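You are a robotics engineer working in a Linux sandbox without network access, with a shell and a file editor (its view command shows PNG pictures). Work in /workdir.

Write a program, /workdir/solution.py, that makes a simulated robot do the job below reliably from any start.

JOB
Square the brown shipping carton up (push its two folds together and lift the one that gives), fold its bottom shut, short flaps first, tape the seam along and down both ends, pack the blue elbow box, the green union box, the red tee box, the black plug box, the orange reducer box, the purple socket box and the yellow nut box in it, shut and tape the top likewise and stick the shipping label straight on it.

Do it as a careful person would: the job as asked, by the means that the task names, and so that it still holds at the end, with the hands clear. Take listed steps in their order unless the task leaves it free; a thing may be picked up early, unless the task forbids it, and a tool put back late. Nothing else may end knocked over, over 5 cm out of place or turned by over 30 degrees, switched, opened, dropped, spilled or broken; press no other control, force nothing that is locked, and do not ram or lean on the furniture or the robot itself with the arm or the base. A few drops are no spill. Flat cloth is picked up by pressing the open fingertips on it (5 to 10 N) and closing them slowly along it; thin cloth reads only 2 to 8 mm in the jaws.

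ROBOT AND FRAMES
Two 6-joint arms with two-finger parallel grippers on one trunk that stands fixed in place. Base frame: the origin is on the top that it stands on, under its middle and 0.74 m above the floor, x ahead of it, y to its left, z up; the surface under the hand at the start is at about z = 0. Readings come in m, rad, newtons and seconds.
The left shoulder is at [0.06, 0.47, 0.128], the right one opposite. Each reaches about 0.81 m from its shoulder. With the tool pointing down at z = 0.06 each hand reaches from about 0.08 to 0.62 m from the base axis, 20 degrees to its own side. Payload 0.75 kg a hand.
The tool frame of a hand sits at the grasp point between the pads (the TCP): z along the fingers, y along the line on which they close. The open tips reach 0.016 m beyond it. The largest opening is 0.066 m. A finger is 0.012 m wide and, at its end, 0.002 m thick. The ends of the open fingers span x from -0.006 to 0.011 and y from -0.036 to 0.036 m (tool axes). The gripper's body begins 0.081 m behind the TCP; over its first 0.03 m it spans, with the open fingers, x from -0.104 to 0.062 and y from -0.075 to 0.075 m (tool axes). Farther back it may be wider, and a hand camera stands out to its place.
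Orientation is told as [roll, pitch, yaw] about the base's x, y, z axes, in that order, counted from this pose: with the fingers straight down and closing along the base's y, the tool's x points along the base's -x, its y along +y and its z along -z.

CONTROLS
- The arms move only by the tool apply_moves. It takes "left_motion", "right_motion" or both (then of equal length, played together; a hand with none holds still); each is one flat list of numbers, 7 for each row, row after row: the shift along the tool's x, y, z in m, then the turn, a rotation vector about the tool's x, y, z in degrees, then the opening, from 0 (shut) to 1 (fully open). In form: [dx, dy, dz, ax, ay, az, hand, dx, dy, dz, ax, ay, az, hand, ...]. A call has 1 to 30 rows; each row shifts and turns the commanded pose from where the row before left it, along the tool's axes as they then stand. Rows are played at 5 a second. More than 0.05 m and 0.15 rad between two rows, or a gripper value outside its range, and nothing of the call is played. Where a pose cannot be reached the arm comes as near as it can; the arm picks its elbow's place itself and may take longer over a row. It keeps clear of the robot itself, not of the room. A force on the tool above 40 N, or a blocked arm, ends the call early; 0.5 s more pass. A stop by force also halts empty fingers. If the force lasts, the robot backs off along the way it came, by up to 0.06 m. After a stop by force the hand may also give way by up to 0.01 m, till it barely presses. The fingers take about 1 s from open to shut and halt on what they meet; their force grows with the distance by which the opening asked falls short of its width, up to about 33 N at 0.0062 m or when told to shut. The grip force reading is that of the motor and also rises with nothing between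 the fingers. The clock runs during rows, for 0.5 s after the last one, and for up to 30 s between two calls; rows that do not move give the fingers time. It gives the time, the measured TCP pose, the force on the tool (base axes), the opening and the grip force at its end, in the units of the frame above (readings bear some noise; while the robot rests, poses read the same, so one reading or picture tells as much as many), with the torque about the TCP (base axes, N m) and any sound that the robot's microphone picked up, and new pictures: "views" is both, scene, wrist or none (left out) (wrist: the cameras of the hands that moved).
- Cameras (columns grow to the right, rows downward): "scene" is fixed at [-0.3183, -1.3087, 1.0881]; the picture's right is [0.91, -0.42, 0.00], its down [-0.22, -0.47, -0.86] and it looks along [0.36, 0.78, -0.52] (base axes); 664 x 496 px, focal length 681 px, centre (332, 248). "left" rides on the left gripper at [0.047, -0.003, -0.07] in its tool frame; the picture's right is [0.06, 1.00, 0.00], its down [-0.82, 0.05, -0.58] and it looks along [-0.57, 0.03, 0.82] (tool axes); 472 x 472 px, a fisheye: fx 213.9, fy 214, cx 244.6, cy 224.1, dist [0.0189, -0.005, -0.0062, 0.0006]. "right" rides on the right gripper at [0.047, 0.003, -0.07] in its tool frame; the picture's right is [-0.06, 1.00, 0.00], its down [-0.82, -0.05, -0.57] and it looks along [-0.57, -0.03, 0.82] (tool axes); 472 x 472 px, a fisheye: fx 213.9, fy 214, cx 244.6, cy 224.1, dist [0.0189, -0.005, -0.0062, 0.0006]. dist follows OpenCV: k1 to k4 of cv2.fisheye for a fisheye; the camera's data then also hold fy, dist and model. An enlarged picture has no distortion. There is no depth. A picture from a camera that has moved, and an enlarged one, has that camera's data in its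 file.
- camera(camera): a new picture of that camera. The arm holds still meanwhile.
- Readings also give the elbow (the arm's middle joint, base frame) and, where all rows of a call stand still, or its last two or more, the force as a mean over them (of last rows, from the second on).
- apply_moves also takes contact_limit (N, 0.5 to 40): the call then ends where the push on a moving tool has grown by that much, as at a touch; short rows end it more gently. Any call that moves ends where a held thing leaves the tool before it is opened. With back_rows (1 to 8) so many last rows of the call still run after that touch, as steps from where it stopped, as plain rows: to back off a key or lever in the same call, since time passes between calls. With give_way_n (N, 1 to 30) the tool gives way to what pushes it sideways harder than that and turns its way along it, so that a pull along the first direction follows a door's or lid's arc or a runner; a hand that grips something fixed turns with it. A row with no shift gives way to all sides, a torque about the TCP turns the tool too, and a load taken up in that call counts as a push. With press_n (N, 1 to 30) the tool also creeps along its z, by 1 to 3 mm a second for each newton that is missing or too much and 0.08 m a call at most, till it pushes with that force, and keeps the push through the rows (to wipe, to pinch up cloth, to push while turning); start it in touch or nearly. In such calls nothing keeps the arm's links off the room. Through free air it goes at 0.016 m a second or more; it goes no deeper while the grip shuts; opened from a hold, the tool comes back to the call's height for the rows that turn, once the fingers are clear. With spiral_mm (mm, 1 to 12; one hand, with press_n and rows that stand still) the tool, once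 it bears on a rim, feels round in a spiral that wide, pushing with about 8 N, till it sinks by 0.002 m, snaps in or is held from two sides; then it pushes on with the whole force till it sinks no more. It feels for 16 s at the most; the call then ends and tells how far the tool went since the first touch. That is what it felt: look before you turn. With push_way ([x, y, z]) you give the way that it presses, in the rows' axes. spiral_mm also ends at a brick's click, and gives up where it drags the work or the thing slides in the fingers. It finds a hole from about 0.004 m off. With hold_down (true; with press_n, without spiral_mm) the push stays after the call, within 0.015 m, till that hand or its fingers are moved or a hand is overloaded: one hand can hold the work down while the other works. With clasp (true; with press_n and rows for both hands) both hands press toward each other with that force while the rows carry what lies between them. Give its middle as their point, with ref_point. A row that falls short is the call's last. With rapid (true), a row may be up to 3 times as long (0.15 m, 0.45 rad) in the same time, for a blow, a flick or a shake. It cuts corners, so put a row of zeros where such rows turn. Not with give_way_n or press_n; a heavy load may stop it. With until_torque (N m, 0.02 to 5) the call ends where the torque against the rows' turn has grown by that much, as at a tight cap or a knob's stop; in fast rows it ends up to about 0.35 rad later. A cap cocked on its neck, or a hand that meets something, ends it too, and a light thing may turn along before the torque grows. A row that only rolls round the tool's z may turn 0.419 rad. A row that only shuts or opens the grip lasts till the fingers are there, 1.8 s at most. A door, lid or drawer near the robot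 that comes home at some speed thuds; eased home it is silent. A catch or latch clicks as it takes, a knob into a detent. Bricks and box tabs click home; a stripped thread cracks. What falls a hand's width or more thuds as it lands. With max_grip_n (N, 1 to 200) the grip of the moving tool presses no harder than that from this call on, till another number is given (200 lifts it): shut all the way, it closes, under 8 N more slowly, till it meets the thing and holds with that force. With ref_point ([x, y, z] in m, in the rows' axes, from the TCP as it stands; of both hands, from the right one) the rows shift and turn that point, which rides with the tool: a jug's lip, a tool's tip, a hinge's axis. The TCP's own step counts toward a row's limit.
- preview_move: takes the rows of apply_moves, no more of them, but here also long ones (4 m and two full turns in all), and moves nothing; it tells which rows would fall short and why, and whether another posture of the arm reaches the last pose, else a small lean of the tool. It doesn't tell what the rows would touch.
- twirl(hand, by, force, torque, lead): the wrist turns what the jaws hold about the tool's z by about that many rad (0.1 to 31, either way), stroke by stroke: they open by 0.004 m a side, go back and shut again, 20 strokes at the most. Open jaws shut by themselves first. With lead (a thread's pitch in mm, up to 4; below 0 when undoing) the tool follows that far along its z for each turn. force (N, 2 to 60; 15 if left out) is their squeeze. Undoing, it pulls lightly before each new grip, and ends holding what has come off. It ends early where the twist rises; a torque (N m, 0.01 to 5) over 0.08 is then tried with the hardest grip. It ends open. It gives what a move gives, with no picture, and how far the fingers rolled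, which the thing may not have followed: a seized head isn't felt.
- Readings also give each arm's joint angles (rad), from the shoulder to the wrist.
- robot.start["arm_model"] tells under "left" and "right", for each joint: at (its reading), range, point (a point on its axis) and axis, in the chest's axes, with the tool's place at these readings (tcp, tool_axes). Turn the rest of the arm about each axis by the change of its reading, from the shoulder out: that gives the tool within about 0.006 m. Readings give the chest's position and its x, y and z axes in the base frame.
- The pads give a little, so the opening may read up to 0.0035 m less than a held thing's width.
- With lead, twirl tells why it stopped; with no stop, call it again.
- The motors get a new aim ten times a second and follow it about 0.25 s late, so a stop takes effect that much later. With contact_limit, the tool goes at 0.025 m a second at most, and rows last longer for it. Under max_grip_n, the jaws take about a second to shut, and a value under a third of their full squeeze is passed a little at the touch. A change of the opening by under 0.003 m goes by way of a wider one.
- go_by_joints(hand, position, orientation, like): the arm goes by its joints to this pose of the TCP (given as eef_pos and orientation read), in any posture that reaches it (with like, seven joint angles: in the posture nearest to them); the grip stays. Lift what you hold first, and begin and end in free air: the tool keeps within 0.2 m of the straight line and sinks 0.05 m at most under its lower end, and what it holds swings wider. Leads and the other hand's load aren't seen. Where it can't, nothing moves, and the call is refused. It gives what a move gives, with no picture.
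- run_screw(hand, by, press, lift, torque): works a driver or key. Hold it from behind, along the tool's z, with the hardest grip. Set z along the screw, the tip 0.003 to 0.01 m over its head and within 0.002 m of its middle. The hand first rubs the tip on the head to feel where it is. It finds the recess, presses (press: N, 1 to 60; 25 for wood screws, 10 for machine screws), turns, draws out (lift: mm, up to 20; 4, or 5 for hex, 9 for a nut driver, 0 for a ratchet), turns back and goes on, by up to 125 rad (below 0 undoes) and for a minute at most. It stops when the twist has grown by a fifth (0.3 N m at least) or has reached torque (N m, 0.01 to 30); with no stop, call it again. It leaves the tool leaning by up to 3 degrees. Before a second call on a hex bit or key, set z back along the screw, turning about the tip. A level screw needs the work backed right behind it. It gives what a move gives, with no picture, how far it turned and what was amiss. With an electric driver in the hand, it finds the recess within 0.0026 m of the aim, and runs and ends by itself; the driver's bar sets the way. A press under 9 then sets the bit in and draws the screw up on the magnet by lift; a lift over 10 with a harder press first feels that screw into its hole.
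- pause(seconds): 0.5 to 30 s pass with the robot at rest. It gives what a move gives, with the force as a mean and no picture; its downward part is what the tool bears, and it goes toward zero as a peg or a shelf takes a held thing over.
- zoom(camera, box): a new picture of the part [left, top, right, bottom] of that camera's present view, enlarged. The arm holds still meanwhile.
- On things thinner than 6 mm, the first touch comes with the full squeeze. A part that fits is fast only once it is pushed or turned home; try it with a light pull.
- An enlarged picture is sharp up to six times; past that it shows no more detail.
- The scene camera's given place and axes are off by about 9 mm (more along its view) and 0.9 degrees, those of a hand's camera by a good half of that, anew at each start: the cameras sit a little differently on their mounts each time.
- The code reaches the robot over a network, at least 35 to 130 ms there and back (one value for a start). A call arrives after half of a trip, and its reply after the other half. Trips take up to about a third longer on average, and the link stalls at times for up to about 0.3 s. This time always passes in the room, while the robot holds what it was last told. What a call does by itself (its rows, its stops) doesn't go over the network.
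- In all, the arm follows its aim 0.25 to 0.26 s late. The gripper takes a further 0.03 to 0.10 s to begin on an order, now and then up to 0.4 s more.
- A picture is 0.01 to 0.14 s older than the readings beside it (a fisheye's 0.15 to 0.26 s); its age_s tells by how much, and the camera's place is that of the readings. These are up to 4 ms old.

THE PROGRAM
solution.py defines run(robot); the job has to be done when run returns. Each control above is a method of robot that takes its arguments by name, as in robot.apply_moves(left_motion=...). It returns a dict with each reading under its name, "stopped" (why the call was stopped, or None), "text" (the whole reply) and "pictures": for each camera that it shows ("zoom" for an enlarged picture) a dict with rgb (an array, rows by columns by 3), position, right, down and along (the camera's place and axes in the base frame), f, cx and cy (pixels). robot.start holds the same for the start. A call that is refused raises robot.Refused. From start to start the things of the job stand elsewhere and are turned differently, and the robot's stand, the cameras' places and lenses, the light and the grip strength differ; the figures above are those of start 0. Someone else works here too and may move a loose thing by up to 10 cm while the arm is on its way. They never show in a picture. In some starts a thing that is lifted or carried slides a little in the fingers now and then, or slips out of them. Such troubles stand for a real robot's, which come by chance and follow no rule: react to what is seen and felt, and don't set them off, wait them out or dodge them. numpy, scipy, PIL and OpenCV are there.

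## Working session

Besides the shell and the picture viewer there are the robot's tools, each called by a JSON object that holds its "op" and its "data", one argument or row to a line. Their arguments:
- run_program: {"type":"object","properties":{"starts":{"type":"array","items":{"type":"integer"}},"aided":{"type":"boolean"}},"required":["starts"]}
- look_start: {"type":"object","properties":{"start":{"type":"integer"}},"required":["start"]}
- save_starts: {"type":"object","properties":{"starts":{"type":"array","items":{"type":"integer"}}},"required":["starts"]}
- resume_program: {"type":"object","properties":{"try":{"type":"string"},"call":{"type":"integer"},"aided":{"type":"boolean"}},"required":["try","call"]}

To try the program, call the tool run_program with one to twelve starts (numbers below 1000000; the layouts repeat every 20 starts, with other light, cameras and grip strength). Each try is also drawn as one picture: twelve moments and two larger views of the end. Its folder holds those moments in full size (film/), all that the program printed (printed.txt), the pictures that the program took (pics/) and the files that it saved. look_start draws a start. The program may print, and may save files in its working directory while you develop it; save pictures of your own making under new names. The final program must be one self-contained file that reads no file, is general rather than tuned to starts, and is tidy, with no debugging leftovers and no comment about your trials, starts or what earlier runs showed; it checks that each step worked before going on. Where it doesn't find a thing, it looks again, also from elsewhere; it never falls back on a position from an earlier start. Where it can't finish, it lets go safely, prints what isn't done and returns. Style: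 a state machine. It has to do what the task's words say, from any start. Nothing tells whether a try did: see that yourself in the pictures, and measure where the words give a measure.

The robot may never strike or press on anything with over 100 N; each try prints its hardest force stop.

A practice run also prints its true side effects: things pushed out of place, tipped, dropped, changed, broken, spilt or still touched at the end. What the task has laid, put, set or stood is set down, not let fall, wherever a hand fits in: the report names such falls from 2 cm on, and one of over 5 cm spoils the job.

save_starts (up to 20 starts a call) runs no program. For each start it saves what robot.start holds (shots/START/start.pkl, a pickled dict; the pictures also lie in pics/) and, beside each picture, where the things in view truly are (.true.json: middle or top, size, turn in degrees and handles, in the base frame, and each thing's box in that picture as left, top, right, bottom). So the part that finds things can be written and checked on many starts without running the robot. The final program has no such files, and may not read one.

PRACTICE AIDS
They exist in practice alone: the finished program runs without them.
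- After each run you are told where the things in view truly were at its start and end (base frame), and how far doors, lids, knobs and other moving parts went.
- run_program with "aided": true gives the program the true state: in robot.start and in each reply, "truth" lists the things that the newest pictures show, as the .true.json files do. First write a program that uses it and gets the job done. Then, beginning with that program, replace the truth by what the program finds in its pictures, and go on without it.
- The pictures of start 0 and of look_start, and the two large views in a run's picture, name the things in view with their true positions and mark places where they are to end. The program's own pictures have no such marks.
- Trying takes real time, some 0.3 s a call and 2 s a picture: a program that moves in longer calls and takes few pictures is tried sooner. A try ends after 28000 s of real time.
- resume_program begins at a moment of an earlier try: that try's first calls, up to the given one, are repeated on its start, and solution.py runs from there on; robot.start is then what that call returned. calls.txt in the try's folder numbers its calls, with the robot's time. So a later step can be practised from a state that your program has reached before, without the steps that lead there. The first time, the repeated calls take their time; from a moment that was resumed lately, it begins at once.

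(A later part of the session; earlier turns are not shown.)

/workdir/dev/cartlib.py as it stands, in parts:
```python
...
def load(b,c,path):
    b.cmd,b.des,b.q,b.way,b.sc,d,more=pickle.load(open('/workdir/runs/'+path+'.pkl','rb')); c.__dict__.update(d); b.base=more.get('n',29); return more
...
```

{"op": "run_program", "data": {
  "starts": [1,4,7,12],
  "aided": true
}}

```text
start 1: the program ran to its end; ended at 404 s after 211 calls; force stops 2, the hardest at 40 N; side effects: none; picture: runs/059_start1/film.png
truly, at the start (base frame, m): brown shipping carton middle [0.18, 0.066, 0.002], turned -86.0 degrees; blue elbow box middle [0.288, 0.231, 0.018], turned 93.0 degrees; brown shipping carton inside top [0.135, 0.062, 0.079], turned -86.0 degrees; green union box middle [0.455, 0.255, 0.018], turned 0.0 degrees; red tee box middle [0.179, 0.283, 0.018], turned -67.0 degrees; black plug box middle [0.384, 0.334, 0.018], turned 122.0 degrees; orange reducer box middle [0.074, 0.299, 0.018], turned -124.0 degrees; purple socket box middle [0.064, 0.202, 0.018], turned 83.0 degrees; yellow nut box middle [0.294, 0.379, 0.018], turned 58.0 degrees; shipping label middle [0.297, -0.29, 0.075], turned -74.0 degrees; brown shipping carton back top flap middle [0.28, -0.077, 0.011], turned to 0.0 degrees (shut 90.0, open 0.0); brown shipping carton front top flap middle [0.268, 0.072, 0.002], turned to 0.0 degrees (shut 90.0, open 0.0); brown shipping carton left top flap middle [0.262, 0.107, 0.008], turned to 0.0 degrees (shut 90.0, open 0.0); brown shipping carton back wall middle [0.191, -0.084, 0.011], turned to 178.0 degrees (shut 90.0, open 0.0); brown shipping carton left wall middle [0.177, 0.101, 0.008], turned to 2.0 degrees (shut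 90.0, open 0.0); carton leaflet middle [0.547, -0.044, 0.133], turned -93.0 degrees
truly, at the end (base frame, m): brown shipping carton middle [0.195, 0.165, 0.002], turned -105.0 degrees; blue elbow box middle [0.357, 0.282, 0.018], turned 169.0 degrees; green union box middle [0.455, 0.255, 0.018], turned 0.0 degrees; red tee box middle [0.189, 0.324, 0.018], turned -77.0 degrees; black plug box middle [0.384, 0.335, 0.018], turned 123.0 degrees; orange reducer box middle [0.074, 0.299, 0.018], turned -123.0 degrees; purple socket box middle [-0.001, 0.185, 0.018], turned 91.0 degrees; yellow nut box middle [0.294, 0.38, 0.018], turned 59.0 degrees; shipping label middle [0.297, -0.29, 0.075], turned -74.0 degrees; brown shipping carton back bottom flap middle [0.089, 0.11, 0.132], turned to 1.1 degrees (shut 90.0, open 0.0); brown shipping carton back wall middle [0.175, 0.087, 0.132], turned to 122.3 degrees (shut 90.0, open 0.0); red tape gun middle [0.347, -0.464, 0.029], turned -4.0 degrees; brown shipping carton left bottom flap middle [0.131, 0.255, 0.068], turned to 0.4 degrees (shut 90.0, open 0.0); brown shipping carton right bottom flap middle [0.075, 0.039, 0.066], turned to 0.0 degrees (shut 90.0, open 0.0); brown shipping carton back top flap middle [0.261, 0.065, 0.132], turned to 0.0 degrees (shut 90.0, open 0.0); brown shipping carton left wall middle [0.213, 0.234, 0.068], turned to 57.7 degrees (shut 90.0, open 0.0)
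truly, parts that move: brown shipping carton back top flap turns from 90 (shut) to 0 (open) degrees: 0 at the start, 0 to 0 on the way, 0 at the end; brown shipping carton front top flap turns from 90 (shut) to 0 (open) degrees: 0 at the start, 0 to 0 on the way, 0 at the end; brown shipping carton left top flap turns from 90 (shut) to 0 (open) degrees: 0 at the start, 0 to 0.3 on the way, 0.3 at the end; brown shipping carton back wall turns from 90 (shut) to 0 (open) degrees: 178 at the start, 48.9 to 178 on the way, 122.3 at the end; brown shipping carton left wall turns from 90 (shut) to 0 (open) degrees: 2 at the start, 2 to 131.1 on the way, 57.7 at the end; brown shipping carton right top flap turns from 90 (shut) to 0 (open) degrees: -0 at the start, -0 to 0.2 on the way, 0.2 at the end; brown shipping carton right wall turns from 90 (shut) to 0 (open) degrees: 2 at the start, 2 to 131.1 on the way, 57.7 at the end; brown shipping carton left bottom flap turns from 90 (shut) to 0 (open) degrees: 0 at the start, -0.1 to 0.8 on the way, 0.4 at the end
square: the fold did not give
square: a move was stopped: stopped in row 12 (right hand): the force on the tool passed its limit at 40 N (the readings are from after the stop); the commanded pose is now the measured one
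square: a move was stopped: stopped in row 11 (right hand): the force on the tool passed its limit at 40 N (the readings are from after the stop); the commanded pose is now the measured one
stand_up: a hand jammed at 'in'
stand_up: a hand jammed at 'in'
stand_up: a hand jammed at 'in'
stand_up: the carton is not to be seen
Not done: stand_up

start 4: the program ran to its end; ended at 513 s after 276 calls; force stops 0; side effects: none; picture: runs/059_start4/film.png
truly, at the start (base frame, m): brown shipping carton middle [0.308, 0.052, 0.002], turned -83.0 degrees; blue elbow box middle [0.357, 0.365, 0.018], turned 173.0 degrees; brown shipping carton inside top [0.263, 0.047, 0.079], turned -83.0 degrees; green union box middle [0.259, 0.45, 0.018], turned -59.0 degrees; red tee box middle [0.125, 0.249, 0.018], turned -162.0 degrees; black plug box middle [0.062, 0.328, 0.018], turned -2.0 degrees; orange reducer box middle [0.221, 0.338, 0.018], turned -26.0 degrees; purple socket box middle [0.484, 0.371, 0.018], turned -23.0 degrees; yellow nut box middle [0.349, 0.243, 0.018], turned 74.0 degrees; shipping label middle [0.102, -0.268, 0.075], turned -58.0 degrees; red tape gun middle [0.375, -0.471, 0.029], turned -7.0 degrees; label feeder middle [0.124, -0.254, 0.038], turned -58.0 degrees; brown shipping carton right wall middle [0.329, -0.132, 0.004], turned to 2.0 degrees (shut 90.0, open 0.0); brown shipping carton right top flap middle [0.413, -0.122, 0.004], turned to -0.0 degrees (shut 90.0, open 0.0); brown shipping carton right bottom flap middle [0.245, -0.141, 0.004], turned to -0.0 degrees (shut 90.0, open 0.0); brown shipping carton back wall middle [0.325, -0.097, 0.011], turned to 178.0 degrees (shut 90.0, open 0.0)
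truly, at the end (base frame, m): brown shipping carton middle [0.23, -0.053, 0.127], turned -46.0 degrees; blue elbow box middle [0.357, 0.365, 0.018], turned 173.0 degrees; brown shipping carton inside top [0.285, 0.0, 0.171], turned -46.0 degrees; green union box middle [0.259, 0.45, 0.018], turned -59.0 degrees; red tee box middle [0.125, 0.249, 0.018], turned -162.0 degrees; black plug box middle [0.062, 0.328, 0.018], turned -2.0 degrees; orange reducer box middle [0.221, 0.338, 0.018], turned -26.0 degrees; purple socket box middle [0.484, 0.371, 0.018], turned -23.0 degrees; yellow nut box middle [0.349, 0.243, 0.018], turned 74.0 degrees; shipping label middle [0.102, -0.268, 0.075], turned -58.0 degrees; brown shipping carton left bottom flap middle [0.219, 0.066, 0.211], turned to 0.1 degrees (shut 90.0, open 0.0); brown shipping carton front bottom flap middle [0.23, -0.053, 0.215], turned to 0.4 degrees (shut 90.0, open 0.0); brown shipping carton right bottom flap middle [0.374, -0.095, 0.211], turned to -0.0 degrees (shut 90.0, open 0.0); brown shipping carton back bottom flap middle [0.363, 0.025, 0.215], turned to -1.0 degrees (shut 90.0, open 0.0); brown shipping carton left wall middle [0.219, 0.066, 0.127], turned to 75.9 degrees (shut 90.0, open 0.0); brown shipping carton right wall middle [0.374, -0.095, 0.127], turned to 75.9 degrees (shut 90.0, open 0.0)
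truly, parts that move: brown shipping carton right wall turns from 90 (shut) to 0 (open) degrees: 2 at the start, 2 to 131 on the way, 75.9 at the end; brown shipping carton right top flap turns from 90 (shut) to 0 (open) degrees: -0 at the start, -0 to -0 on the way, -0 at the end; brown shipping carton right bottom flap turns from 90 (shut) to 0 (open) degrees: -0 at the start, -0 to -0 on the way, -0 at the end; brown shipping carton back wall turns from 90 (shut) to 0 (open) degrees: 178 at the start, 49 to 178 on the way, 104.1 at the end; brown shipping carton left top flap turns from 90 (shut) to 0 (open) degrees: 0 at the start, 0 to 0 on the way, 0 at the end; brown shipping carton left wall turns from 90 (shut) to 0 (open) degrees: 2 at the start, 2 to 131 on the way, 75.9 at the end; brown shipping carton left bottom flap turns from 90 (shut) to 0 (open) degrees: 0 at the start, 0 to 0.1 on the way, 0.1 at the end; brown shipping carton front bottom flap turns from 90 (shut) to 0 (open) degrees: 0 at the start, 0 to 0.4 on the way, 0.4 at the end
survey: the black is not to be seen
make_room: the black is not to be seen
make_room: the black is not to be seen

start 7: the program ran to its end; ended at 253 s after 158 calls; force stops 0; side effects: none; picture: runs/059_start7/film.png
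truly, at the start (base frame, m): brown shipping carton middle [0.316, 0.112, 0.002], turned -82.0 degrees; blue elbow box middle [0.144, 0.215, 0.018], turned -134.0 degrees; brown shipping carton inside top [0.272, 0.105, 0.079], turned -82.0 degrees; green union box middle [0.438, 0.267, 0.018], turned -160.0 degrees; red tee box middle [0.499, 0.354, 0.018], turned 154.0 degrees; black plug box middle [0.404, 0.491, 0.018], turned 49.0 degrees; orange reducer box middle [0.1, 0.298, 0.018], turned -158.0 degrees; purple socket box middle [0.275, 0.377, 0.018], turned 20.0 degrees; yellow nut box middle [0.305, 0.284, 0.018], turned -18.0 degrees; shipping label middle [0.214, -0.229, 0.075], turned -85.0 degrees; red tape gun middle [0.377, -0.402, 0.029], turned 4.0 degrees; label feeder middle [0.24, -0.227, 0.038], turned -85.0 degrees; brown shipping carton left wall middle [0.312, 0.146, 0.008], turned to 2.0 degrees (shut 90.0, open 0.0); brown shipping carton left bottom flap middle [0.228, 0.135, 0.008], turned to 0.0 degrees (shut 90.0, open 0.0); brown shipping carton left top flap middle [0.396, 0.158, 0.008], turned to 0.0 degrees (shut 90.0, open 0.0); brown shipping carton front bottom flap middle [0.229, 0.099, 0.002], turned to 0.0 degrees (shut 90.0, open 0.0)
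truly, at the end (base frame, m): brown shipping carton middle [0.267, 0.176, 0.002], turned -72.0 degrees; blue elbow box middle [0.083, 0.173, 0.018], turned -60.0 degrees; brown shipping carton inside top [0.224, 0.163, 0.079], turned -72.0 degrees; green union box middle [0.459, 0.272, 0.018], turned -30.0 degrees; red tee box middle [0.499, 0.354, 0.018], turned 154.0 degrees; black plug box middle [0.404, 0.491, 0.018], turned 49.0 degrees; orange reducer box middle [0.1, 0.298, 0.018], turned -158.0 degrees; purple socket box middle [0.275, 0.377, 0.018], turned 20.0 degrees; yellow nut box middle [0.356, 0.344, 0.018], turned -164.0 degrees; shipping label middle [0.214, -0.229, 0.075], turned -85.0 degrees; brown shipping carton left wall middle [0.256, 0.21, 0.008], turned to 2.0 degrees (shut 90.0, open 0.0); brown shipping carton left top flap middle [0.337, 0.236, 0.008], turned to 0.0 degrees (shut 90.0, open 0.0); brown shipping carton left bottom flap middle [0.175, 0.184, 0.008], turned to 0.0 degrees (shut 90.0, open 0.0); brown shipping carton right wall middle [0.323, 0.0, 0.004], turned to 2.0 degrees (shut 90.0, open 0.0); label feeder middle [0.24, -0.227, 0.038], turned -85.0 degrees; brown shipping carton right bottom flap middle [0.242, -0.026, 0.004], turned to 0.1 degrees (shut 90.0, open 0.0)
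truly, parts that move: brown shipping carton left wall turns from 90 (shut) to 0 (open) degrees: 2 at the start, 2 to 2 on the way, 2 at the end; brown shipping carton left bottom flap turns from 90 (shut) to 0 (open) degrees: 0 at the start, 0 to 0 on the way, 0 at the end; brown shipping carton left top flap turns from 90 (shut) to 0 (open) degrees: 0 at the start, 0 to 0 on the way, 0 at the end; brown shipping carton front bottom flap turns from 90 (shut) to 0 (open) degrees: 0 at the start, 0 to 0.1 on the way, 0.1 at the end; brown shipping carton front top flap turns from 90 (shut) to 0 (open) degrees: 0 at the start, 0 to 0.1 on the way, 0.1 at the end; brown shipping carton back wall turns from 90 (shut) to 0 (open) degrees: 178 at the start, 178 to 178 on the way, 178 at the end; brown shipping carton back top flap turns from 90 (shut) to 0 (open) degrees: 0 at the start, 0 to 0 on the way, 0 at the end; brown shipping carton right wall turns from 90 (shut) to 0 (open) degrees: 2 at the start, 2 to 2 on the way, 2 at the end
square: the fold did not give
square: the fold did not give
square: the fold did not give
square: the fold did not give
Not done: square

start 12: the program ran to its end; ended at 376 s after 199 calls; force stops 0; side effects: none; picture: runs/059_start12/film.png
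truly, at the start (base frame, m): brown shipping carton middle [0.364, 0.108, 0.002], turned -90.0 degrees; blue elbow box middle [0.27, 0.538, 0.018], turned -24.0 degrees; brown shipping carton inside top [0.319, 0.108, 0.079], turned -90.0 degrees; green union box middle [0.252, 0.298, 0.018], turned -36.0 degrees; red tee box middle [0.488, 0.435, 0.018], turned -62.0 degrees; black plug box middle [0.423, 0.347, 0.018], turned -146.0 degrees; orange reducer box middle [0.14, 0.148, 0.018], turned -14.0 degrees; purple socket box middle [0.256, 0.4, 0.018], turned 43.0 degrees; yellow nut box middle [0.599, 0.293, 0.018], turned 71.0 degrees; shipping label middle [0.307, -0.234, 0.075], turned -88.0 degrees; red tape gun middle [0.329, -0.403, 0.029], turned 11.0 degrees; label feeder middle [0.333, -0.233, 0.038], turned -88.0 degrees; orange t-shirt middle [0.23, -0.793, 0.026]; brown shipping carton left wall middle [0.364, 0.143, 0.008], turned to 2.0 degrees (shut 90.0, open 0.0); brown shipping carton left bottom flap middle [0.279, 0.143, 0.008], turned to 0.0 degrees (shut 90.0, open 0.0); brown shipping carton right top flap middle [0.45, -0.076, 0.004], turned to -0.0 degrees (shut 90.0, open 0.0)
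truly, at the end (base frame, m): brown shipping carton middle [0.235, -0.027, 0.127], turned -49.0 degrees; blue elbow box middle [0.27, 0.538, 0.018], turned -24.0 degrees; brown shipping carton inside top [0.293, 0.023, 0.171], turned -49.0 degrees; green union box middle [0.127, 0.231, 0.018], turned -151.0 degrees; red tee box middle [0.488, 0.435, 0.018], turned -62.0 degrees; black plug box middle [0.487, 0.333, 0.018], turned -89.0 degrees; orange reducer box middle [0.084, 0.141, 0.018], turned -61.0 degrees; purple socket box middle [0.351, 0.439, 0.018], turned -1.0 degrees; yellow nut box middle [0.599, 0.293, 0.018], turned 71.0 degrees; shipping label middle [0.307, -0.234, 0.075], turned -88.0 degrees; brown shipping carton left bottom flap middle [0.231, 0.094, 0.211], turned to -0.3 degrees (shut 90.0, open 0.0); brown shipping carton front bottom flap middle [0.236, -0.027, 0.215], turned to 0.9 degrees (shut 90.0, open 0.0); brown shipping carton right bottom flap middle [0.376, -0.077, 0.211], turned to -0.0 degrees (shut 90.0, open 0.0); brown shipping carton back bottom flap middle [0.371, 0.044, 0.215], turned to -0.0 degrees (shut 90.0, open 0.0); brown shipping carton left wall middle [0.231, 0.094, 0.127], turned to 76.7 degrees (shut 90.0, open 0.0); brown shipping carton right wall middle [0.376, -0.076, 0.127], turned to 76.7 degrees (shut 90.0, open 0.0)
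truly, parts that move: brown shipping carton left wall turns from 90 (shut) to 0 (open) degrees: 2 at the start, 2 to 131 on the way, 76.7 at the end; brown shipping carton left bottom flap turns from 90 (shut) to 0 (open) degrees: 0 at the start, -0.3 to 0.1 on the way, -0.3 at the end; brown shipping carton right top flap turns from 90 (shut) to 0 (open) degrees: -0 at the start, -0 to -0 on the way, 0 at the end; brown shipping carton left top flap turns from 90 (shut) to 0 (open) degrees: 0 at the start, 0 to 0 on the way, 0 at the end; brown shipping carton front bottom flap turns from 90 (shut) to 0 (open) degrees: 0 at the start, 0 to 0.9 on the way, 0.9 at the end; brown shipping carton front top flap turns from 90 (shut) to 0 (open) degrees: 0 at the start, 0 to 0 on the way, 0 at the end; brown shipping carton back bottom flap turns from 90 (shut) to 0 (open) degrees: 0 at the start, -1.9 to 0 on the way, -0 at the end; brown shipping carton back wall turns from 90 (shut) to 0 (open) degrees: 178 at the start, 49 to 178 on the way, 103.3 at the end
square: the fold did not give
```

```bash
cd /workdir; cat > dev/lg.sh <<'E'
#!/bin/bash
# lg.sh run_start from to [width] : compact log lines between call numbers
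awk -v a=${2:-0} -v b=${3:-99999} '{n=substr($1,2)+0; if(n>=a&&n<=b)print}' /workdir/runs/$1/log.txt | sed -e 's/TRUE None yawNone tiltNone aNone//; s/TRUE None/T/; s/TRUE/T/; s/yawNone tiltNone//; s/aNone//; s/  */ /g; s/\[ /[/g; s/hardest press of base, trunk or arm so far/HP/; s/the readings are from after the stop//g; s/the commanded pose is now the measured one//g' | grep -v "apply_moves stops so far: [0-9]* *$" | cut -c1-${4:-170}
E
chmod +x dev/lg.sh; dev/lg.sh 059_start7 0 158 | head -120
```

```text
#0 t0 ===== survey cpu 1 pics 0 real 0
#5 t5 found carton [333 58 7] [-82. 90. -0.]
#5 t5 found gun [379 -388 29] [5. -0. -0.]
#5 t5 found feeder [242 -216 36] [-84. 0. 0.]
#5 t5 found leaflet [502 -33 0] [-9. -0. 30.]
#5 t5 found blue [149 218 18] [45. 0. 0.]
#5 t5 found red [495 366 18] [150. 0. 0.]
#5 t5 found black [401 507 18] [52. 0. 0.]
#5 t5 found orange [101 308 18] [23. 0. 0.]
#5 t5 found purple [275 392 18] [23. 0. 0.]
#5 t5 found yellow [306 303 18] [-18. -0. -0.]
#5 t5 go l 0.97 q[-0.9 0.2 1.4 -0. 1.6 0. ]
#7 t10 look l 0.2s car 106/106 gun 16/24[,5,13,0] red 14/17[,4,16,0] 
#7 t10 found green [440 280 18] [20. -0. 0.]
#10 t20 look l 0.5s car 105/106 UNSURE ['feeder']
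#12 t27 look l 0.1s car 62/62 lea 9/13 UNSURE ['feeder']
#14 t33 look l 0.1s car 92/94 gun 12/19[,4,11,0] fee 18/26 
#17 t41 found gun [391 -379 29] [2. -0. -0.]
#17 t41 look l 0.3s car 96/96 gun 33/42[12,19,0] fee 27/46 yel 6/9 
#20 t50 look l 0.1s car 90/100 gun 18/31[12,17,0] gre 9/9[,1,12,0] 
#20 t50 go l 0.53 q[-0.1 -0.9 2.3 -0.2 1.6 1.1]
#23 t59 found purple [269 381 18] [21. -0. -0.]
#23 t59 look l 0.5s car 76/76 gun 17/19[13,15,0] fee 12/22 blu 9/15 bla 12/19[-2,14,0] 
#23 t59 wall [0.665 0.585]
#23 t59 go l 0.77 q[-0.4 -0. 1.4 0. 1.7 -0. ]
#25 t62 look l 0.1s car 63/63 gre 14/15[,0,12,0] red 20/21[,0,14,0] bla 21/21[-3,13,0] 
#25 t62 wall [0.665 0.648]
#26 t64 go r 0.96 q[1. 0.6 0.8 -0. 1.8 0. ]
#28 t67 look r 0.1s car 98/98 blu 8/12 gre 10/14[,0,12,0] red 7/10[,0,13,0] 
#30 t73 look r 0.1s car 82/84 red 6/9[,0,13,0] bla 7/10[-2,13,0] yel 5/10 
#33 t83 look r 0.1s car 93/93 lea 5/8 red 7/11[,1,13,0] ora 8/13 
#35 t89 look r 0.1s car 89/90 fee 36/53 
#38 t100 look r 0.1s car 84/89 yel 5/9 
#40 t104 look r 0.1s car 81/92 gre 9/13 red 7/10[,1,13,0] bla 9/12[-1,13,0] yel 11/16 
#40 t104 go r 0.96 q[0.8 -0.7 2.2 -0. 1.6 0. ]
#42 t108 look r 0.1s car 23/23 gun 19/28[10,9,0] 
#42 t108 go r 0.98 q[0.4 -0. 1.6 -0. 1.5 0. ]
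#44 t110 look r 0.1s car 24/24 gun 70/85[9,9,0] 
#46 t112 look s 0.1s car 94/94 gun 23/26[9,9,0] red 11/16[,0,13,0] bla 13/16[-2,13,0] 
#46 t112 ===== make_room cpu 10 pics 18 real 140
#46 t112 go l 0.99 [1, 0, 0.07] q[-0.6 -0. 2.1 0. 1.2 -0.3]
#49 t115 look ls 0.2s car 131/152 red 60/61[-1,12,0] bla 27/34[-3,12,0] 
#49 t115 carton [329 46 6] [-81 90 0] sk2 up[0 0 0 0] | T yaw-82.0 tilt0 a2 
#50 t117 down l[-2 1 0] w66 T yaw-82.0 tilt0 a2 
#52 t120 lift l[0 0 1] w41 T yaw-82.0 tilt0 a2 
#53 t120 snap lift T yaw-82.0 tilt0 a2 
#54 t120 look l 0.1s car 22/33 bla 19/22[-3,13,0] yel 61/62[-1,9,1] 
#54 t120 go l 0.94 [[0.36, 0.34, 30.0], 180] q[-0.4 -0. 2. 0. 1.2 2.2]
#56 t125 look l 0.2s car 42/49 blu 13/20 bla 8/9[-3,12,0] yel 52/59[-2,9,0] 
#57 t127 down l[1 1 -1] w41 T a2 
#58 t128 open l[-1 2 -2] w54 T a2 
#59 t130 leave l[1 2 0] w54 T a2 
#60 t130 look l 0.1s car 69/76 blu 13/20 bla 9/9[-2,12,0] pur 9/18 
#60 t130 go l 0.99 [-1, 0, 0.07] q[-0.5 0.3 1.6 0. 1.3 2.3]
#64 t132 look ls 0.3s car 142/149 bla 42/53[-2,12,-1] 
#64 t132 carton [331 46 6] [-81 90 0] sk2 up[0 0 0 0] | T yaw-82.0 tilt0 a2 
#65 t134 down l[-2 -1 -2] w66 T yaw-82.0 tilt0 a2 
#67 t138 lift l[0 -2 0] w42 T yaw-82.0 tilt0 a2 
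#68 t138 snap lift T yaw-82.0 tilt0 a2 
#69 t138 look l 0.1s car 60/61 gre 57/61[,0,10,0] 
#69 t138 go l 0.89 [[0.46, 0.28, 150.0], 0] q[-0.5 0.4 1.4 0. 1.3 0.1]
#71 t143 look l 0.1s car 32/43 gre 62/62[,0,10,2] red 28/28[,0,12,0] 
#72 t145 down l[-1 1 0] w42 T yaw-82.0 tilt0 a2 
#73 t146 open l[-1 2 -4] w56 T yaw-82.0 tilt0 a2 
#74 t147 leave l[0 1 2] w56 T yaw-82.0 tilt0 a2 
#75 t147 look l 0.3s car 41/47 
#75 t147 go l 0.88 [-1, 0, 0.07] q[-1.3 -0.2 2.2 -0. 1.1 1.1]
#79 t152 look ls 0.2s car 84/116 
#79 t152 carton [326 44 6] [-82 90 0] sk2 up[0 0 0 0] | T yaw-82.0 tilt0 a2 
#80 t155 down l[-2 3 1] w66 T yaw-82.0 tilt0 a2 
#82 t158 lift l[-2 0 -1] w42 T yaw-82.0 tilt0 a2 
#83 t158 snap lift T yaw-82.0 tilt0 a2 
#84 t158 look l 0.1s car 19/33 blu 62/62[1,6,1] 
#84 t158 go l 0.98 [[0.08, 0.18, 120.0], 0] q[-1.5 -0.1 2.1 -0. 1.2 -0.4]
#86 t162 look l 0.1s car 54/57 gun 10/18 blu 61/62[0,6,0] 
#87 t164 down l[-1 3 -1] w42 T yaw-82.0 tilt0 a2 
#88 t165 open l[-1 2 -1] w55 T yaw-82.0 tilt0 a2 
#89 t166 leave l[0 0 0] w55 T yaw-82.0 tilt0 a2 
#90 t166 look l 0.1s car 74/75 gun 11/19[9,8,0] fee 18/30 
#90 t166 go l 0.98 [15, 90, [0.3, 0.08, -70.0]] q[-0.8 0.1 1.9 -0.2 0.9 -0.9] r 0.97 [15, 90, [0.3, 0.08, -70.0]] q[0.9 0.4 1.5 0.2 1.1 0.6]
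#95 t171 look lrs 0.4s car 180/196 gre 9/13 bla 12/13[-2,13,0] 
#95 t171 carton [328 45 6] [-82 90 0] sk2 up[0 0 0 0] | T [327 37 6] yaw-82.0 tilt0 a2 
#96 t174 down l[0 3 5] w31 r[-2 1 10] w31 T [327 37 6] yaw-82.0 tilt0 a2 
#97 t175 l[0 3 4] w30 r[1 1 5] w30 T [327 37 6] yaw-82.0 tilt0 a2 
#98 t176 l[0 3 4] w30 r[0 1 4] w30 T [327 37 6] yaw-82.0 tilt0 a2 
#99 t177 l[1 0 3] w30 r[2 0 3] w30 T [304 65 6] yaw-71.0 tilt0 a2 
#100 t179 leave l[-1 3 0] w31 r[-2 0 0] w30 T [304 66 6] yaw-71.0 tilt0 a2 
#100 t179 go l 0.98 q[-1. -0.4 2.2 -0. 0.8 0. ] r 0.98 q[1.2 0. 1.8 -0. 0.8 0. ]
#105 t183 look lrs 0.4s car 277/290 red 19/22[,1,12,0] bla 7/11[-2,13,0] pur 13/19 
#105 t183 carton [305 74 6] [-71 90 0] sk2 up[0 0 0 0] | T [304 66 6] yaw-71.0 tilt0 a2 
#105 t183 ===== square cpu 18 pics 42 real 245
#105 t183 go l 0.98 [False] q[-0.6 -0.4 2.6 -0.7 0.5 -0.4] r 0.98 [False] q[0.6 0.3 1.7 0.7 1. -0.1]
#110 t189 look lrs 0.4s car 269/294 red 15/17[,1,12,0] bla 7/14[-2,14,0] 
#110 t189 carton [305 74 6] [-71 90 0] sk2 up[0 0 0 0] | T [304 66 6] yaw-71.0 tilt0 a2 
#111 t191 down l[0 2 2] w0 r[0 -1 2] w0 T [304 66 6] yaw-71.0 tilt0 a2 
#112 t194 push r[5 -6 -4] w0 T [301 76 6] yaw-71.0 tilt0 a2 
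#113 t197 lift r[11 -13 -4] w0 T [302 80 28] yaw-70.0 tilt7 a2 
#114 t197 snap lift T [302 80 28] yaw-70.0 tilt7 a2 
#116 t197 look rs 0.9s car 191/204 red 20/25[,1,13,0] bla 12/19[-2,14,0] 
#116 t197 carton [308 92 22] [-69 90 -4] sk5 up[0 1 0 1] | T [302 80 28] yaw-70.0 tilt7 a2 
#117 t201 r[1 -1 -1] w0 T [300 76 6] yaw-71.0 tilt0 a2 
#117 t201 TROUBLE square:2087 < do_square:2164 :: the fold did not give
#118 t202 l[1 1 1] w0 T [300 76 6] yaw-71.0 tilt0 a2 
#119 t203 r[1 -1 -1] w0 T [300 76 6] yaw-71.0 tilt0 a2 
#119 t203 ===== square cpu 20 pics 48 real 279
#119 t203 go l 1.00 [False] q[-0.6 -0.4 2.6 -0.7 0.5 -0.4] r 1.00 [False] q[0.6 0.4 1.7 0.7 1.1 -0.1]
#123 t204 look lrs 0.3s car 268/289 red 17/20[,1,13,0] bla 8/16[-2,14,0] 
#123 t204 carton [302 85 6] [-71 90 0] sk2 up[0 0 0 0] | T [300 76 6] yaw-71.0 tilt0 a2 
#124 t207 down l[0 3 1] w0 r[0 -1 2] w0 T [300 76 6] yaw-71.0 tilt0 a2 
#125 t210 push r[10 -11 -4] w0 T [298 86 6] yaw-71.0 tilt0 a2 
#126 t213 lift r[17 -17 -4] w0 T [300 89 28] yaw-70.0 tilt7 a2 
#127 t213 snap lift T [300 89 28] yaw-70.0 tilt7 a2 
#129 t213 look rs 0.8s car 196/204 red 22/26[,1,13,0] bla 12/20[-2,15,0] pur 5/10 
#129 t213 carton [305 102 21] [-69 90 -4] sk5 up[0 1 0 1] | T [300 90 28] yaw-70.0 tilt7 a2 
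#130 t217 r[1 -2 -2] w0 T [296 86 6] yaw-71.0 tilt0 a2 
#130 t217 TROUBLE square:2087 < do_square:2164 :: the fold did not give
#131 t218 l[1 2 1] w0 T [296 86 6] yaw-71.0 tilt0 a2 
#132 t220 r[2 -3 -3] w0 T [296 86 6] yaw-71.0 tilt0 a2 
#132 t220 ===== square cpu 21 pics 54 real 311
#132 t220 go l 1.00 [False] q[-0.6 -0.5 2.7 -0.7 0.6 -0.4] r 1.00 [False] q[0.6 0.4 1.6 0.7 1.1 -0.1]
```

```bash
cd /workdir; for s in 7 12 4 1; do echo "## $s"; dev/lg.sh 059_start$s | awk '/===== square/{p=1} /===== stand_up/{p=0} p' | grep -v "look\|snap\|=====\| go " | tail -n +$([ $s = 7 ] && echo 17 || echo 1) | cut -c1-130; done
```

```text
## 7
#131 t218 l[1 2 1] w0 T [296 86 6] yaw-71.0 tilt0 a2 
#132 t220 r[2 -3 -3] w0 T [296 86 6] yaw-71.0 tilt0 a2 
#136 t221 carton [298 94 7] [-71 90 0] sk2 up[0 0 0 0] | T [296 86 6] yaw-71.0 tilt0 a2 
#137 t223 down l[0 3 1] w0 r[0 0 2] w0 T [296 86 6] yaw-71.0 tilt0 a2 
#138 t226 push r[12 -14 -4] w0 T [296 96 7] yaw-71.0 tilt1 a2 
#139 t229 lift r[20 -20 -5] w0 T [298 100 28] yaw-70.0 tilt6 a2 
#142 t229 carton [304 112 22] [-69 90 -4] sk4 up[0 1 0 1] | T [298 100 30] yaw-70.0 tilt6 a2 
#143 t233 r[1 -1 -1] w0 T [293 95 7] yaw-72.0 tilt1 a2 
#143 t233 TROUBLE square:2087 < do_square:2164 :: the fold did not give
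#144 t235 l[1 2 0] w0 T [293 95 6] yaw-72.0 tilt0 a2 
#145 t236 r[2 -1 -1] w0 T [293 94 6] yaw-72.0 tilt0 a2 
#149 t237 carton [295 104 6] [-71 90 0] sk2 up[0 0 0 0] | T [293 95 6] yaw-72.0 tilt0 a2 
#150 t240 down l[0 3 1] w0 r[0 -1 2] w0 T [293 94 6] yaw-72.0 tilt0 a2 
#151 t243 push r[15 -15 -3] w0 T [292 105 6] yaw-71.0 tilt0 a2 
#152 t246 lift r[21 -20 -4] w0 T [294 108 28] yaw-71.0 tilt7 a2 
#155 t246 carton [300 122 20] [-70 90 -4] sk5 up[0 1 0 1] | T [294 108 28] yaw-71.0 tilt7 a2 
#156 t250 r[1 -1 -1] w0 T [290 105 6] yaw-72.0 tilt0 a2 
#156 t250 TROUBLE square:2087 < do_square:2164 :: the fold did not give
#157 t251 l[1 2 1] w0 T [290 105 6] yaw-72.0 tilt0 a2 
#158 t253 r[3 -1 -1] w0 T [290 105 6] yaw-72.0 tilt0 a2 
#158 t253 END cpu 25 pics 66 real 368 {'square': 4}
## 12
#148 t248 carton [334 171 7] [-80 90 0] sk2 up[0 0 0 0] | T [332 166 6] yaw-80.0 tilt0 a2 
#149 t251 down l[0 0 2] w0 r[1 -1 2] w0 T [332 166 6] yaw-80.0 tilt0 a2 
#150 t253 push r[8 -12 -5] w0 T [335 174 6] yaw-79.0 tilt0 a2 
#151 t256 lift r[18 -18 -5] w0 T [338 177 28] yaw-78.0 tilt7 a2 
#154 t256 carton [346 191 16] [-78 90 -3] sk6 up[0 1 0 1] | T [339 177 28] yaw-78.0 tilt7 a2 
#155 t260 r[0 -1 -1] w0 T [333 173 6] yaw-80.0 tilt0 a2 
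#155 t260 TROUBLE square:2087 < do_square:2164 :: the fold did not give
#156 t262 l[0 1 -2] w0 T [332 172 6] yaw-80.0 tilt0 a2 
#157 t263 r[0 -1 -1] w0 T [333 173 6] yaw-80.0 tilt0 a2 
#161 t270 carton [335 178 6] [-80 90 0] sk2 up[0 0 0 0] | T [332 172 6] yaw-80.0 tilt0 a2 
#162 t273 down l[1 1 2] w0 r[-1 0 2] w0 T [333 173 6] yaw-80.0 tilt0 a2 
#163 t276 push r[11 -14 -4] w0 T [336 182 7] yaw-78.0 tilt1 a2 
#164 t279 lift r[17 -15 -1] w0 T [338 187 30] yaw-77.0 tilt1 a20 
#167 t279 carton [339 190 36] [-78 90 0] sk21 up[0 0 0 0] | T [338 188 31] yaw-77.0 tilt1 a20 
#168 t284 raise r[8 -4 12] w0 T [326 240 80] yaw-78.0 tilt1 a81 
#169 t288 over l[0 3 -3] w0 T [333 205 159] yaw-77.0 tilt49 a129 
#171 t317 back l[1 4 0] w0 T [324 244 79] yaw-79.0 tilt1 a81 
#172 t321 over l[0 3 -3] w0 T [332 206 160] yaw-78.0 tilt49 a130 
#174 t326 back l[2 4 0] w0 T [325 244 79] yaw-79.0 tilt1 a82 
#175 t330 over l[1 2 -3] w0 T [332 206 160] yaw-79.0 tilt49 a131 
#177 t335 back l[1 4 0] w0 T [324 244 79] yaw-79.0 tilt1 a82 
#178 t338 leave l[-1 2 -2] w0 r[1 0 -1] w0 T [326 234 76] yaw-79.0 tilt0 a73 
#183 t345 carton [328 241 76] [-78 90 0] sk73 up[0 -1 0 0] | T [326 234 76] yaw-79.0 tilt0 a73 
## 4
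#238 t410 carton [305 -15 6] [-83 90 0] sk2 up[0 0 0 0] | T [316 -23 6] yaw-83.0 tilt0 a2 
#239 t412 down l[-1 1 3] w0 r[-2 -1 2] w0 T [316 -23 6] yaw-83.0 tilt0 a2 
#240 t415 push r[4 -9 -1] w0 T [317 -12 6] yaw-83.0 tilt0 a2 
#241 t418 lift r[5 -12 -2] w0 T [317 -8 28] yaw-82.0 tilt0 a19 
#244 t418 carton [305 -3 29] [-82 90 0] sk18 up[0 0 0 0] | T [317 -8 28] yaw-83.0 tilt0 a19 
#245 t424 raise r[4 -3 9] w0 T [311 47 78] yaw-82.0 tilt1 a80 
#246 t428 over l[1 4 -2] w0 T [317 11 158] yaw-82.0 tilt48 a129 
#248 t457 back l[1 3 0] w0 T [312 50 78] yaw-83.0 tilt0 a81 
#249 t461 over l[0 2 -1] w0 T [318 11 160] yaw-83.0 tilt49 a131 
#251 t467 back l[0 3 0] w0 T [314 50 78] yaw-83.0 tilt0 a81 
#252 t470 over l[-1 3 -1] w0 T [318 12 160] yaw-83.0 tilt49 a131 
#254 t476 back l[0 3 0] w0 T [314 50 78] yaw-84.0 tilt0 a81 
#255 t478 leave l[-2 1 0] w0 r[1 -2 0] w0 T [316 38 75] yaw-84.0 tilt0 a72 
#260 t483 carton [303 45 74] [-83 90 0] sk71 up[0 0 0 0] | T [316 38 75] yaw-84.0 tilt0 a72 
## 1
#105 t204 carton [267 36 6] [-101 90 0] sk2 up[0 0 0 0] | T [232 33 6] yaw-100.0 tilt0 a2 
#106 t207 down l[-1 -1 4] w0 r[0 0 0] w0 T [232 32 6] yaw-100.0 tilt0 a2 
#107 t208 l[-2 0 2] w0 r[0 0 2] w0 T [232 32 6] yaw-100.0 tilt0 a2 
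#108 t211 push r[-1 -7 -5] w0 T [236 45 6] yaw-100.0 tilt0 a2 
#109 t214 lift r[-2 -12 -11] w0 T [236 50 26] yaw-101.0 tilt6 a2 
#112 t214 carton [274 56 23] [-102 90 -5] sk3 up[0 1 0 0] | T [236 50 26] yaw-101.0 tilt6 a2 
#113 t219 r[0 2 1] w0 T [234 40 6] yaw-100.0 tilt0 a2 
#113 t219 TROUBLE square:2087 < do_square:2164 :: the fold did not give
#114 t220 l[2 0 -1] w0 T [234 41 6] yaw-100.0 tilt0 a2 
#115 t222 r[-1 1 0] w0 T [234 40 6] yaw-100.0 tilt0 a2 
#119 t223 carton [269 44 6] [-101 90 0] sk2 up[0 0 0 0] | T [234 41 6] yaw-100.0 tilt0 a2 
#120 t226 down l[-1 0 3] w0 r[0 1 1] w0 T [234 40 6] yaw-100.0 tilt0 a2 
#121 t227 l[-1 0 2] w0 r[0 1 2] w0 T [234 40 6] yaw-100.0 tilt0 a2 
#122 t230 apply_moves STOP stopped in row 12 (right hand): the force on the tool passed its limit at 40 N ();  stops so far: 1, th
#122 t230 TROUBLE follow:1237 < run:1516 < script_run:2314 < square:2081 < do_square:2164 :: a move was stopped: stopped in row 12
#123 t232 apply_moves stops so far: 1, the hardest at 40 N
#123 t232 push l[1 2 1] w0 T [237 51 7] yaw-100.0 tilt1 a2 
#124 t233 apply_moves stops so far: 1, the hardest at 40 N
#124 t233 push r[1 0 4] w0 T [236 52 6] yaw-100.0 tilt0 a2 
#125 t234 go_by_joints stops so far: 1, the hardest at 40 N
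#126 t235 apply_moves stops so far: 1, the hardest at 40 N
#129 t235 carton [272 55 6] [-101 90 0] sk2 up[0 0 0 0] | T [236 52 6] yaw-100.0 tilt0 a2 
#130 t238 apply_moves stops so far: 1, the hardest at 40 N
#130 t238 down l[3 0 8] w0 r[-1 0 1] w0 T [236 52 6] yaw-100.0 tilt0 a2 
#131 t239 apply_moves stops so far: 1, the hardest at 40 N
#131 t239 l[1 1 2] w0 r[-1 0 2] w0 T [236 52 6] yaw-100.0 tilt0 a2 
#132 t242 apply_moves STOP stopped in row 11 (right hand): the force on the tool passed its limit at 40 N ();  stops so far: 2, th
#132 t242 TROUBLE follow:1237 < run:1516 < script_run:2314 < square:2081 < do_square:2164 :: a move was stopped: stopped in row 11
#133 t244 apply_moves stops so far: 2, the hardest at 40 N
#133 t244 push l[2 9 -3] w0 T [242 69 6] yaw-100.0 tilt0 a2 
#134 t245 apply_moves stops so far: 2, the hardest at 40 N
#134 t245 push r[0 -1 7] w0 T [242 68 6] yaw-100.0 tilt0 a2 
#135 t246 go_by_joints stops so far: 2, the hardest at 40 N
#136 t247 apply_moves stops so far: 2, the hardest at 40 N
#139 t247 found blue [393 255 18] [170. 0. 0.]
#139 t247 found red [224 307 18] [108. -0. 0.]
#139 t247 carton [277 72 6] [-101 90 0] sk3 up[0 0 0 0] | T [242 68 6] yaw-100.0 tilt0 a2 
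#140 t251 apply_moves stops so far: 2, the hardest at 40 N
#143 t251 carton [277 73 5] [-101 90 0] sk3 up[0 0 0 0] | T [242 69 6] yaw-100.0 tilt0 a2 
#144 t254 apply_moves stops so far: 2, the hardest at 40 N
#144 t254 down l[4 7 6] w0 r[-2 0 1] w0 T [242 68 6] yaw-100.0 tilt0 a2 
#145 t254 apply_moves stops so far: 2, the hardest at 40 N
#145 t254 l[2 7 1] w0 r[-2 0 2] w0 T [242 68 6] yaw-100.0 tilt0 a2 
#146 t257 apply_moves stops so far: 2, the hardest at 40 N
#146 t257 push r[1 -9 -5] w0 T [246 89 8] yaw-99.0 tilt2 a2 
#147 t260 apply_moves stops so far: 2, the hardest at 40 N
#147 t260 lift r[0 -10 -9] w0 T [247 95 27] yaw-99.0 tilt1 a17 
#150 t260 found red [229 328 18] [100. -0. 0.]
#150 t260 carton [282 97 29] [-101 90 1] sk18 up[-1 1 1 0] | T [247 95 27] yaw-99.0 tilt1 a18 
#151 t267 apply_moves stops so far: 2, the hardest at 40 N
#151 t267 raise r[1 1 10] w0 T [256 146 81] yaw-99.0 tilt2 a80 
#152 t271 apply_moves stops so far: 2, the hardest at 40 N
#152 t271 over l[4 8 -3] w0 T [250 107 160] yaw-100.0 tilt51 a129 
#153 t296 pause stops so far: 2, the hardest at 40 N
#154 t300 apply_moves stops so far: 2, the hardest at 40 N
#154 t300 back l[5 12 0] w0 T [257 148 82] yaw-100.0 tilt2 a81 
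#155 t304 apply_moves stops so far: 2, the hardest at 40 N
#155 t304 over l[3 6 -4] w0 T [250 107 161] yaw-100.0 tilt51 a131 
#156 t306 pause stops so far: 2, the hardest at 40 N
#157 t310 apply_moves stops so far: 2, the hardest at 40 N
#157 t310 back l[3 12 -1] w0 T [256 148 80] yaw-100.0 tilt2 a81 
#158 t313 apply_moves stops so far: 2, the hardest at 40 N
#158 t313 over l[3 6 -5] w0 T [250 107 161] yaw-100.0 tilt50 a131 
#159 t315 pause stops so far: 2, the hardest at 40 N
#160 t319 apply_moves stops so far: 2, the hardest at 40 N
#160 t319 back l[5 11 0] w0 T [257 147 80] yaw-100.0 tilt1 a81 
#161 t321 apply_moves stops so far: 2, the hardest at 40 N
#161 t321 leave l[2 6 -5] w0 r[1 -2 -1] w0 T [254 134 74] yaw-100.0 tilt0 a69 
#162 t323 apply_moves stops so far: 2, the hardest at 40 N
#163 t329 apply_moves stops so far: 2, the hardest at 40 N
#166 t329 found blue [400 282 18] [-11. -0. -0.]
#166 t329 carton [291 136 74] [-101 90 0] sk68 up[0 0 0 0] | T [254 134 74] yaw-100.0 tilt0 a69 
```

```bash
cd /workdir; ls runs/059_start7/looks | sed -n '/^11/p' | tr '\n' ' '; ls runs/059_start7/pics | tail -32 | tr '\n' ' '; python3 - <<'E'
import cv2,pickle,numpy as np
ims=[]
for f in ('116','129','142'):
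    d=pickle.load(open(f'runs/059_start7/looks/{f}.pkl','rb'))
    im=cv2.imdecode(d[1][0][1]['rgb'],1)[...,::-1]; ims.append(cv2.resize(im[170:330,150:330],None,fx=3,fy=3,interpolation=cv2.INTER_CUBIC))
b=cv2.imread('runs/059_start7/looks/114_lift.jpg'); a=np.hstack(ims)
out=np.zeros((480+496,1620,3),'u1'); out[:480]=a; out[480:,:664]=b; out[480:,664:1328]=cv2.imread('runs/059_start4/looks/242_lift.jpg')
cv2.imwrite('tmp/m1.png',out)
E
```

```text
110.pkl 110_l.jpg 110_r.jpg 110_s.jpg 114_lift.jpg 116.pkl 116_r.jpg 116_s.jpg 147_zoom.json 147_zoom.png 151_zoom.json 151_zoom.png 152_right.json 152_right.png 153_zoom.json 153_zoom.png 159_left.json 159_left.png 160_right.json 160_right.png 161_zoom.json 161_zoom.png 166_zoom.json 166_zoom.png 167_right.json 167_right.png 168_zoom.json 168_zoom.png 173_left.json 173_left.png 174_right.json 174_right.png 175_zoom.json 175_zoom.png 180_zoom.json 180_zoom.png 181_right.json 181_right.png 182_zoom.json 182_zoom.png 
```

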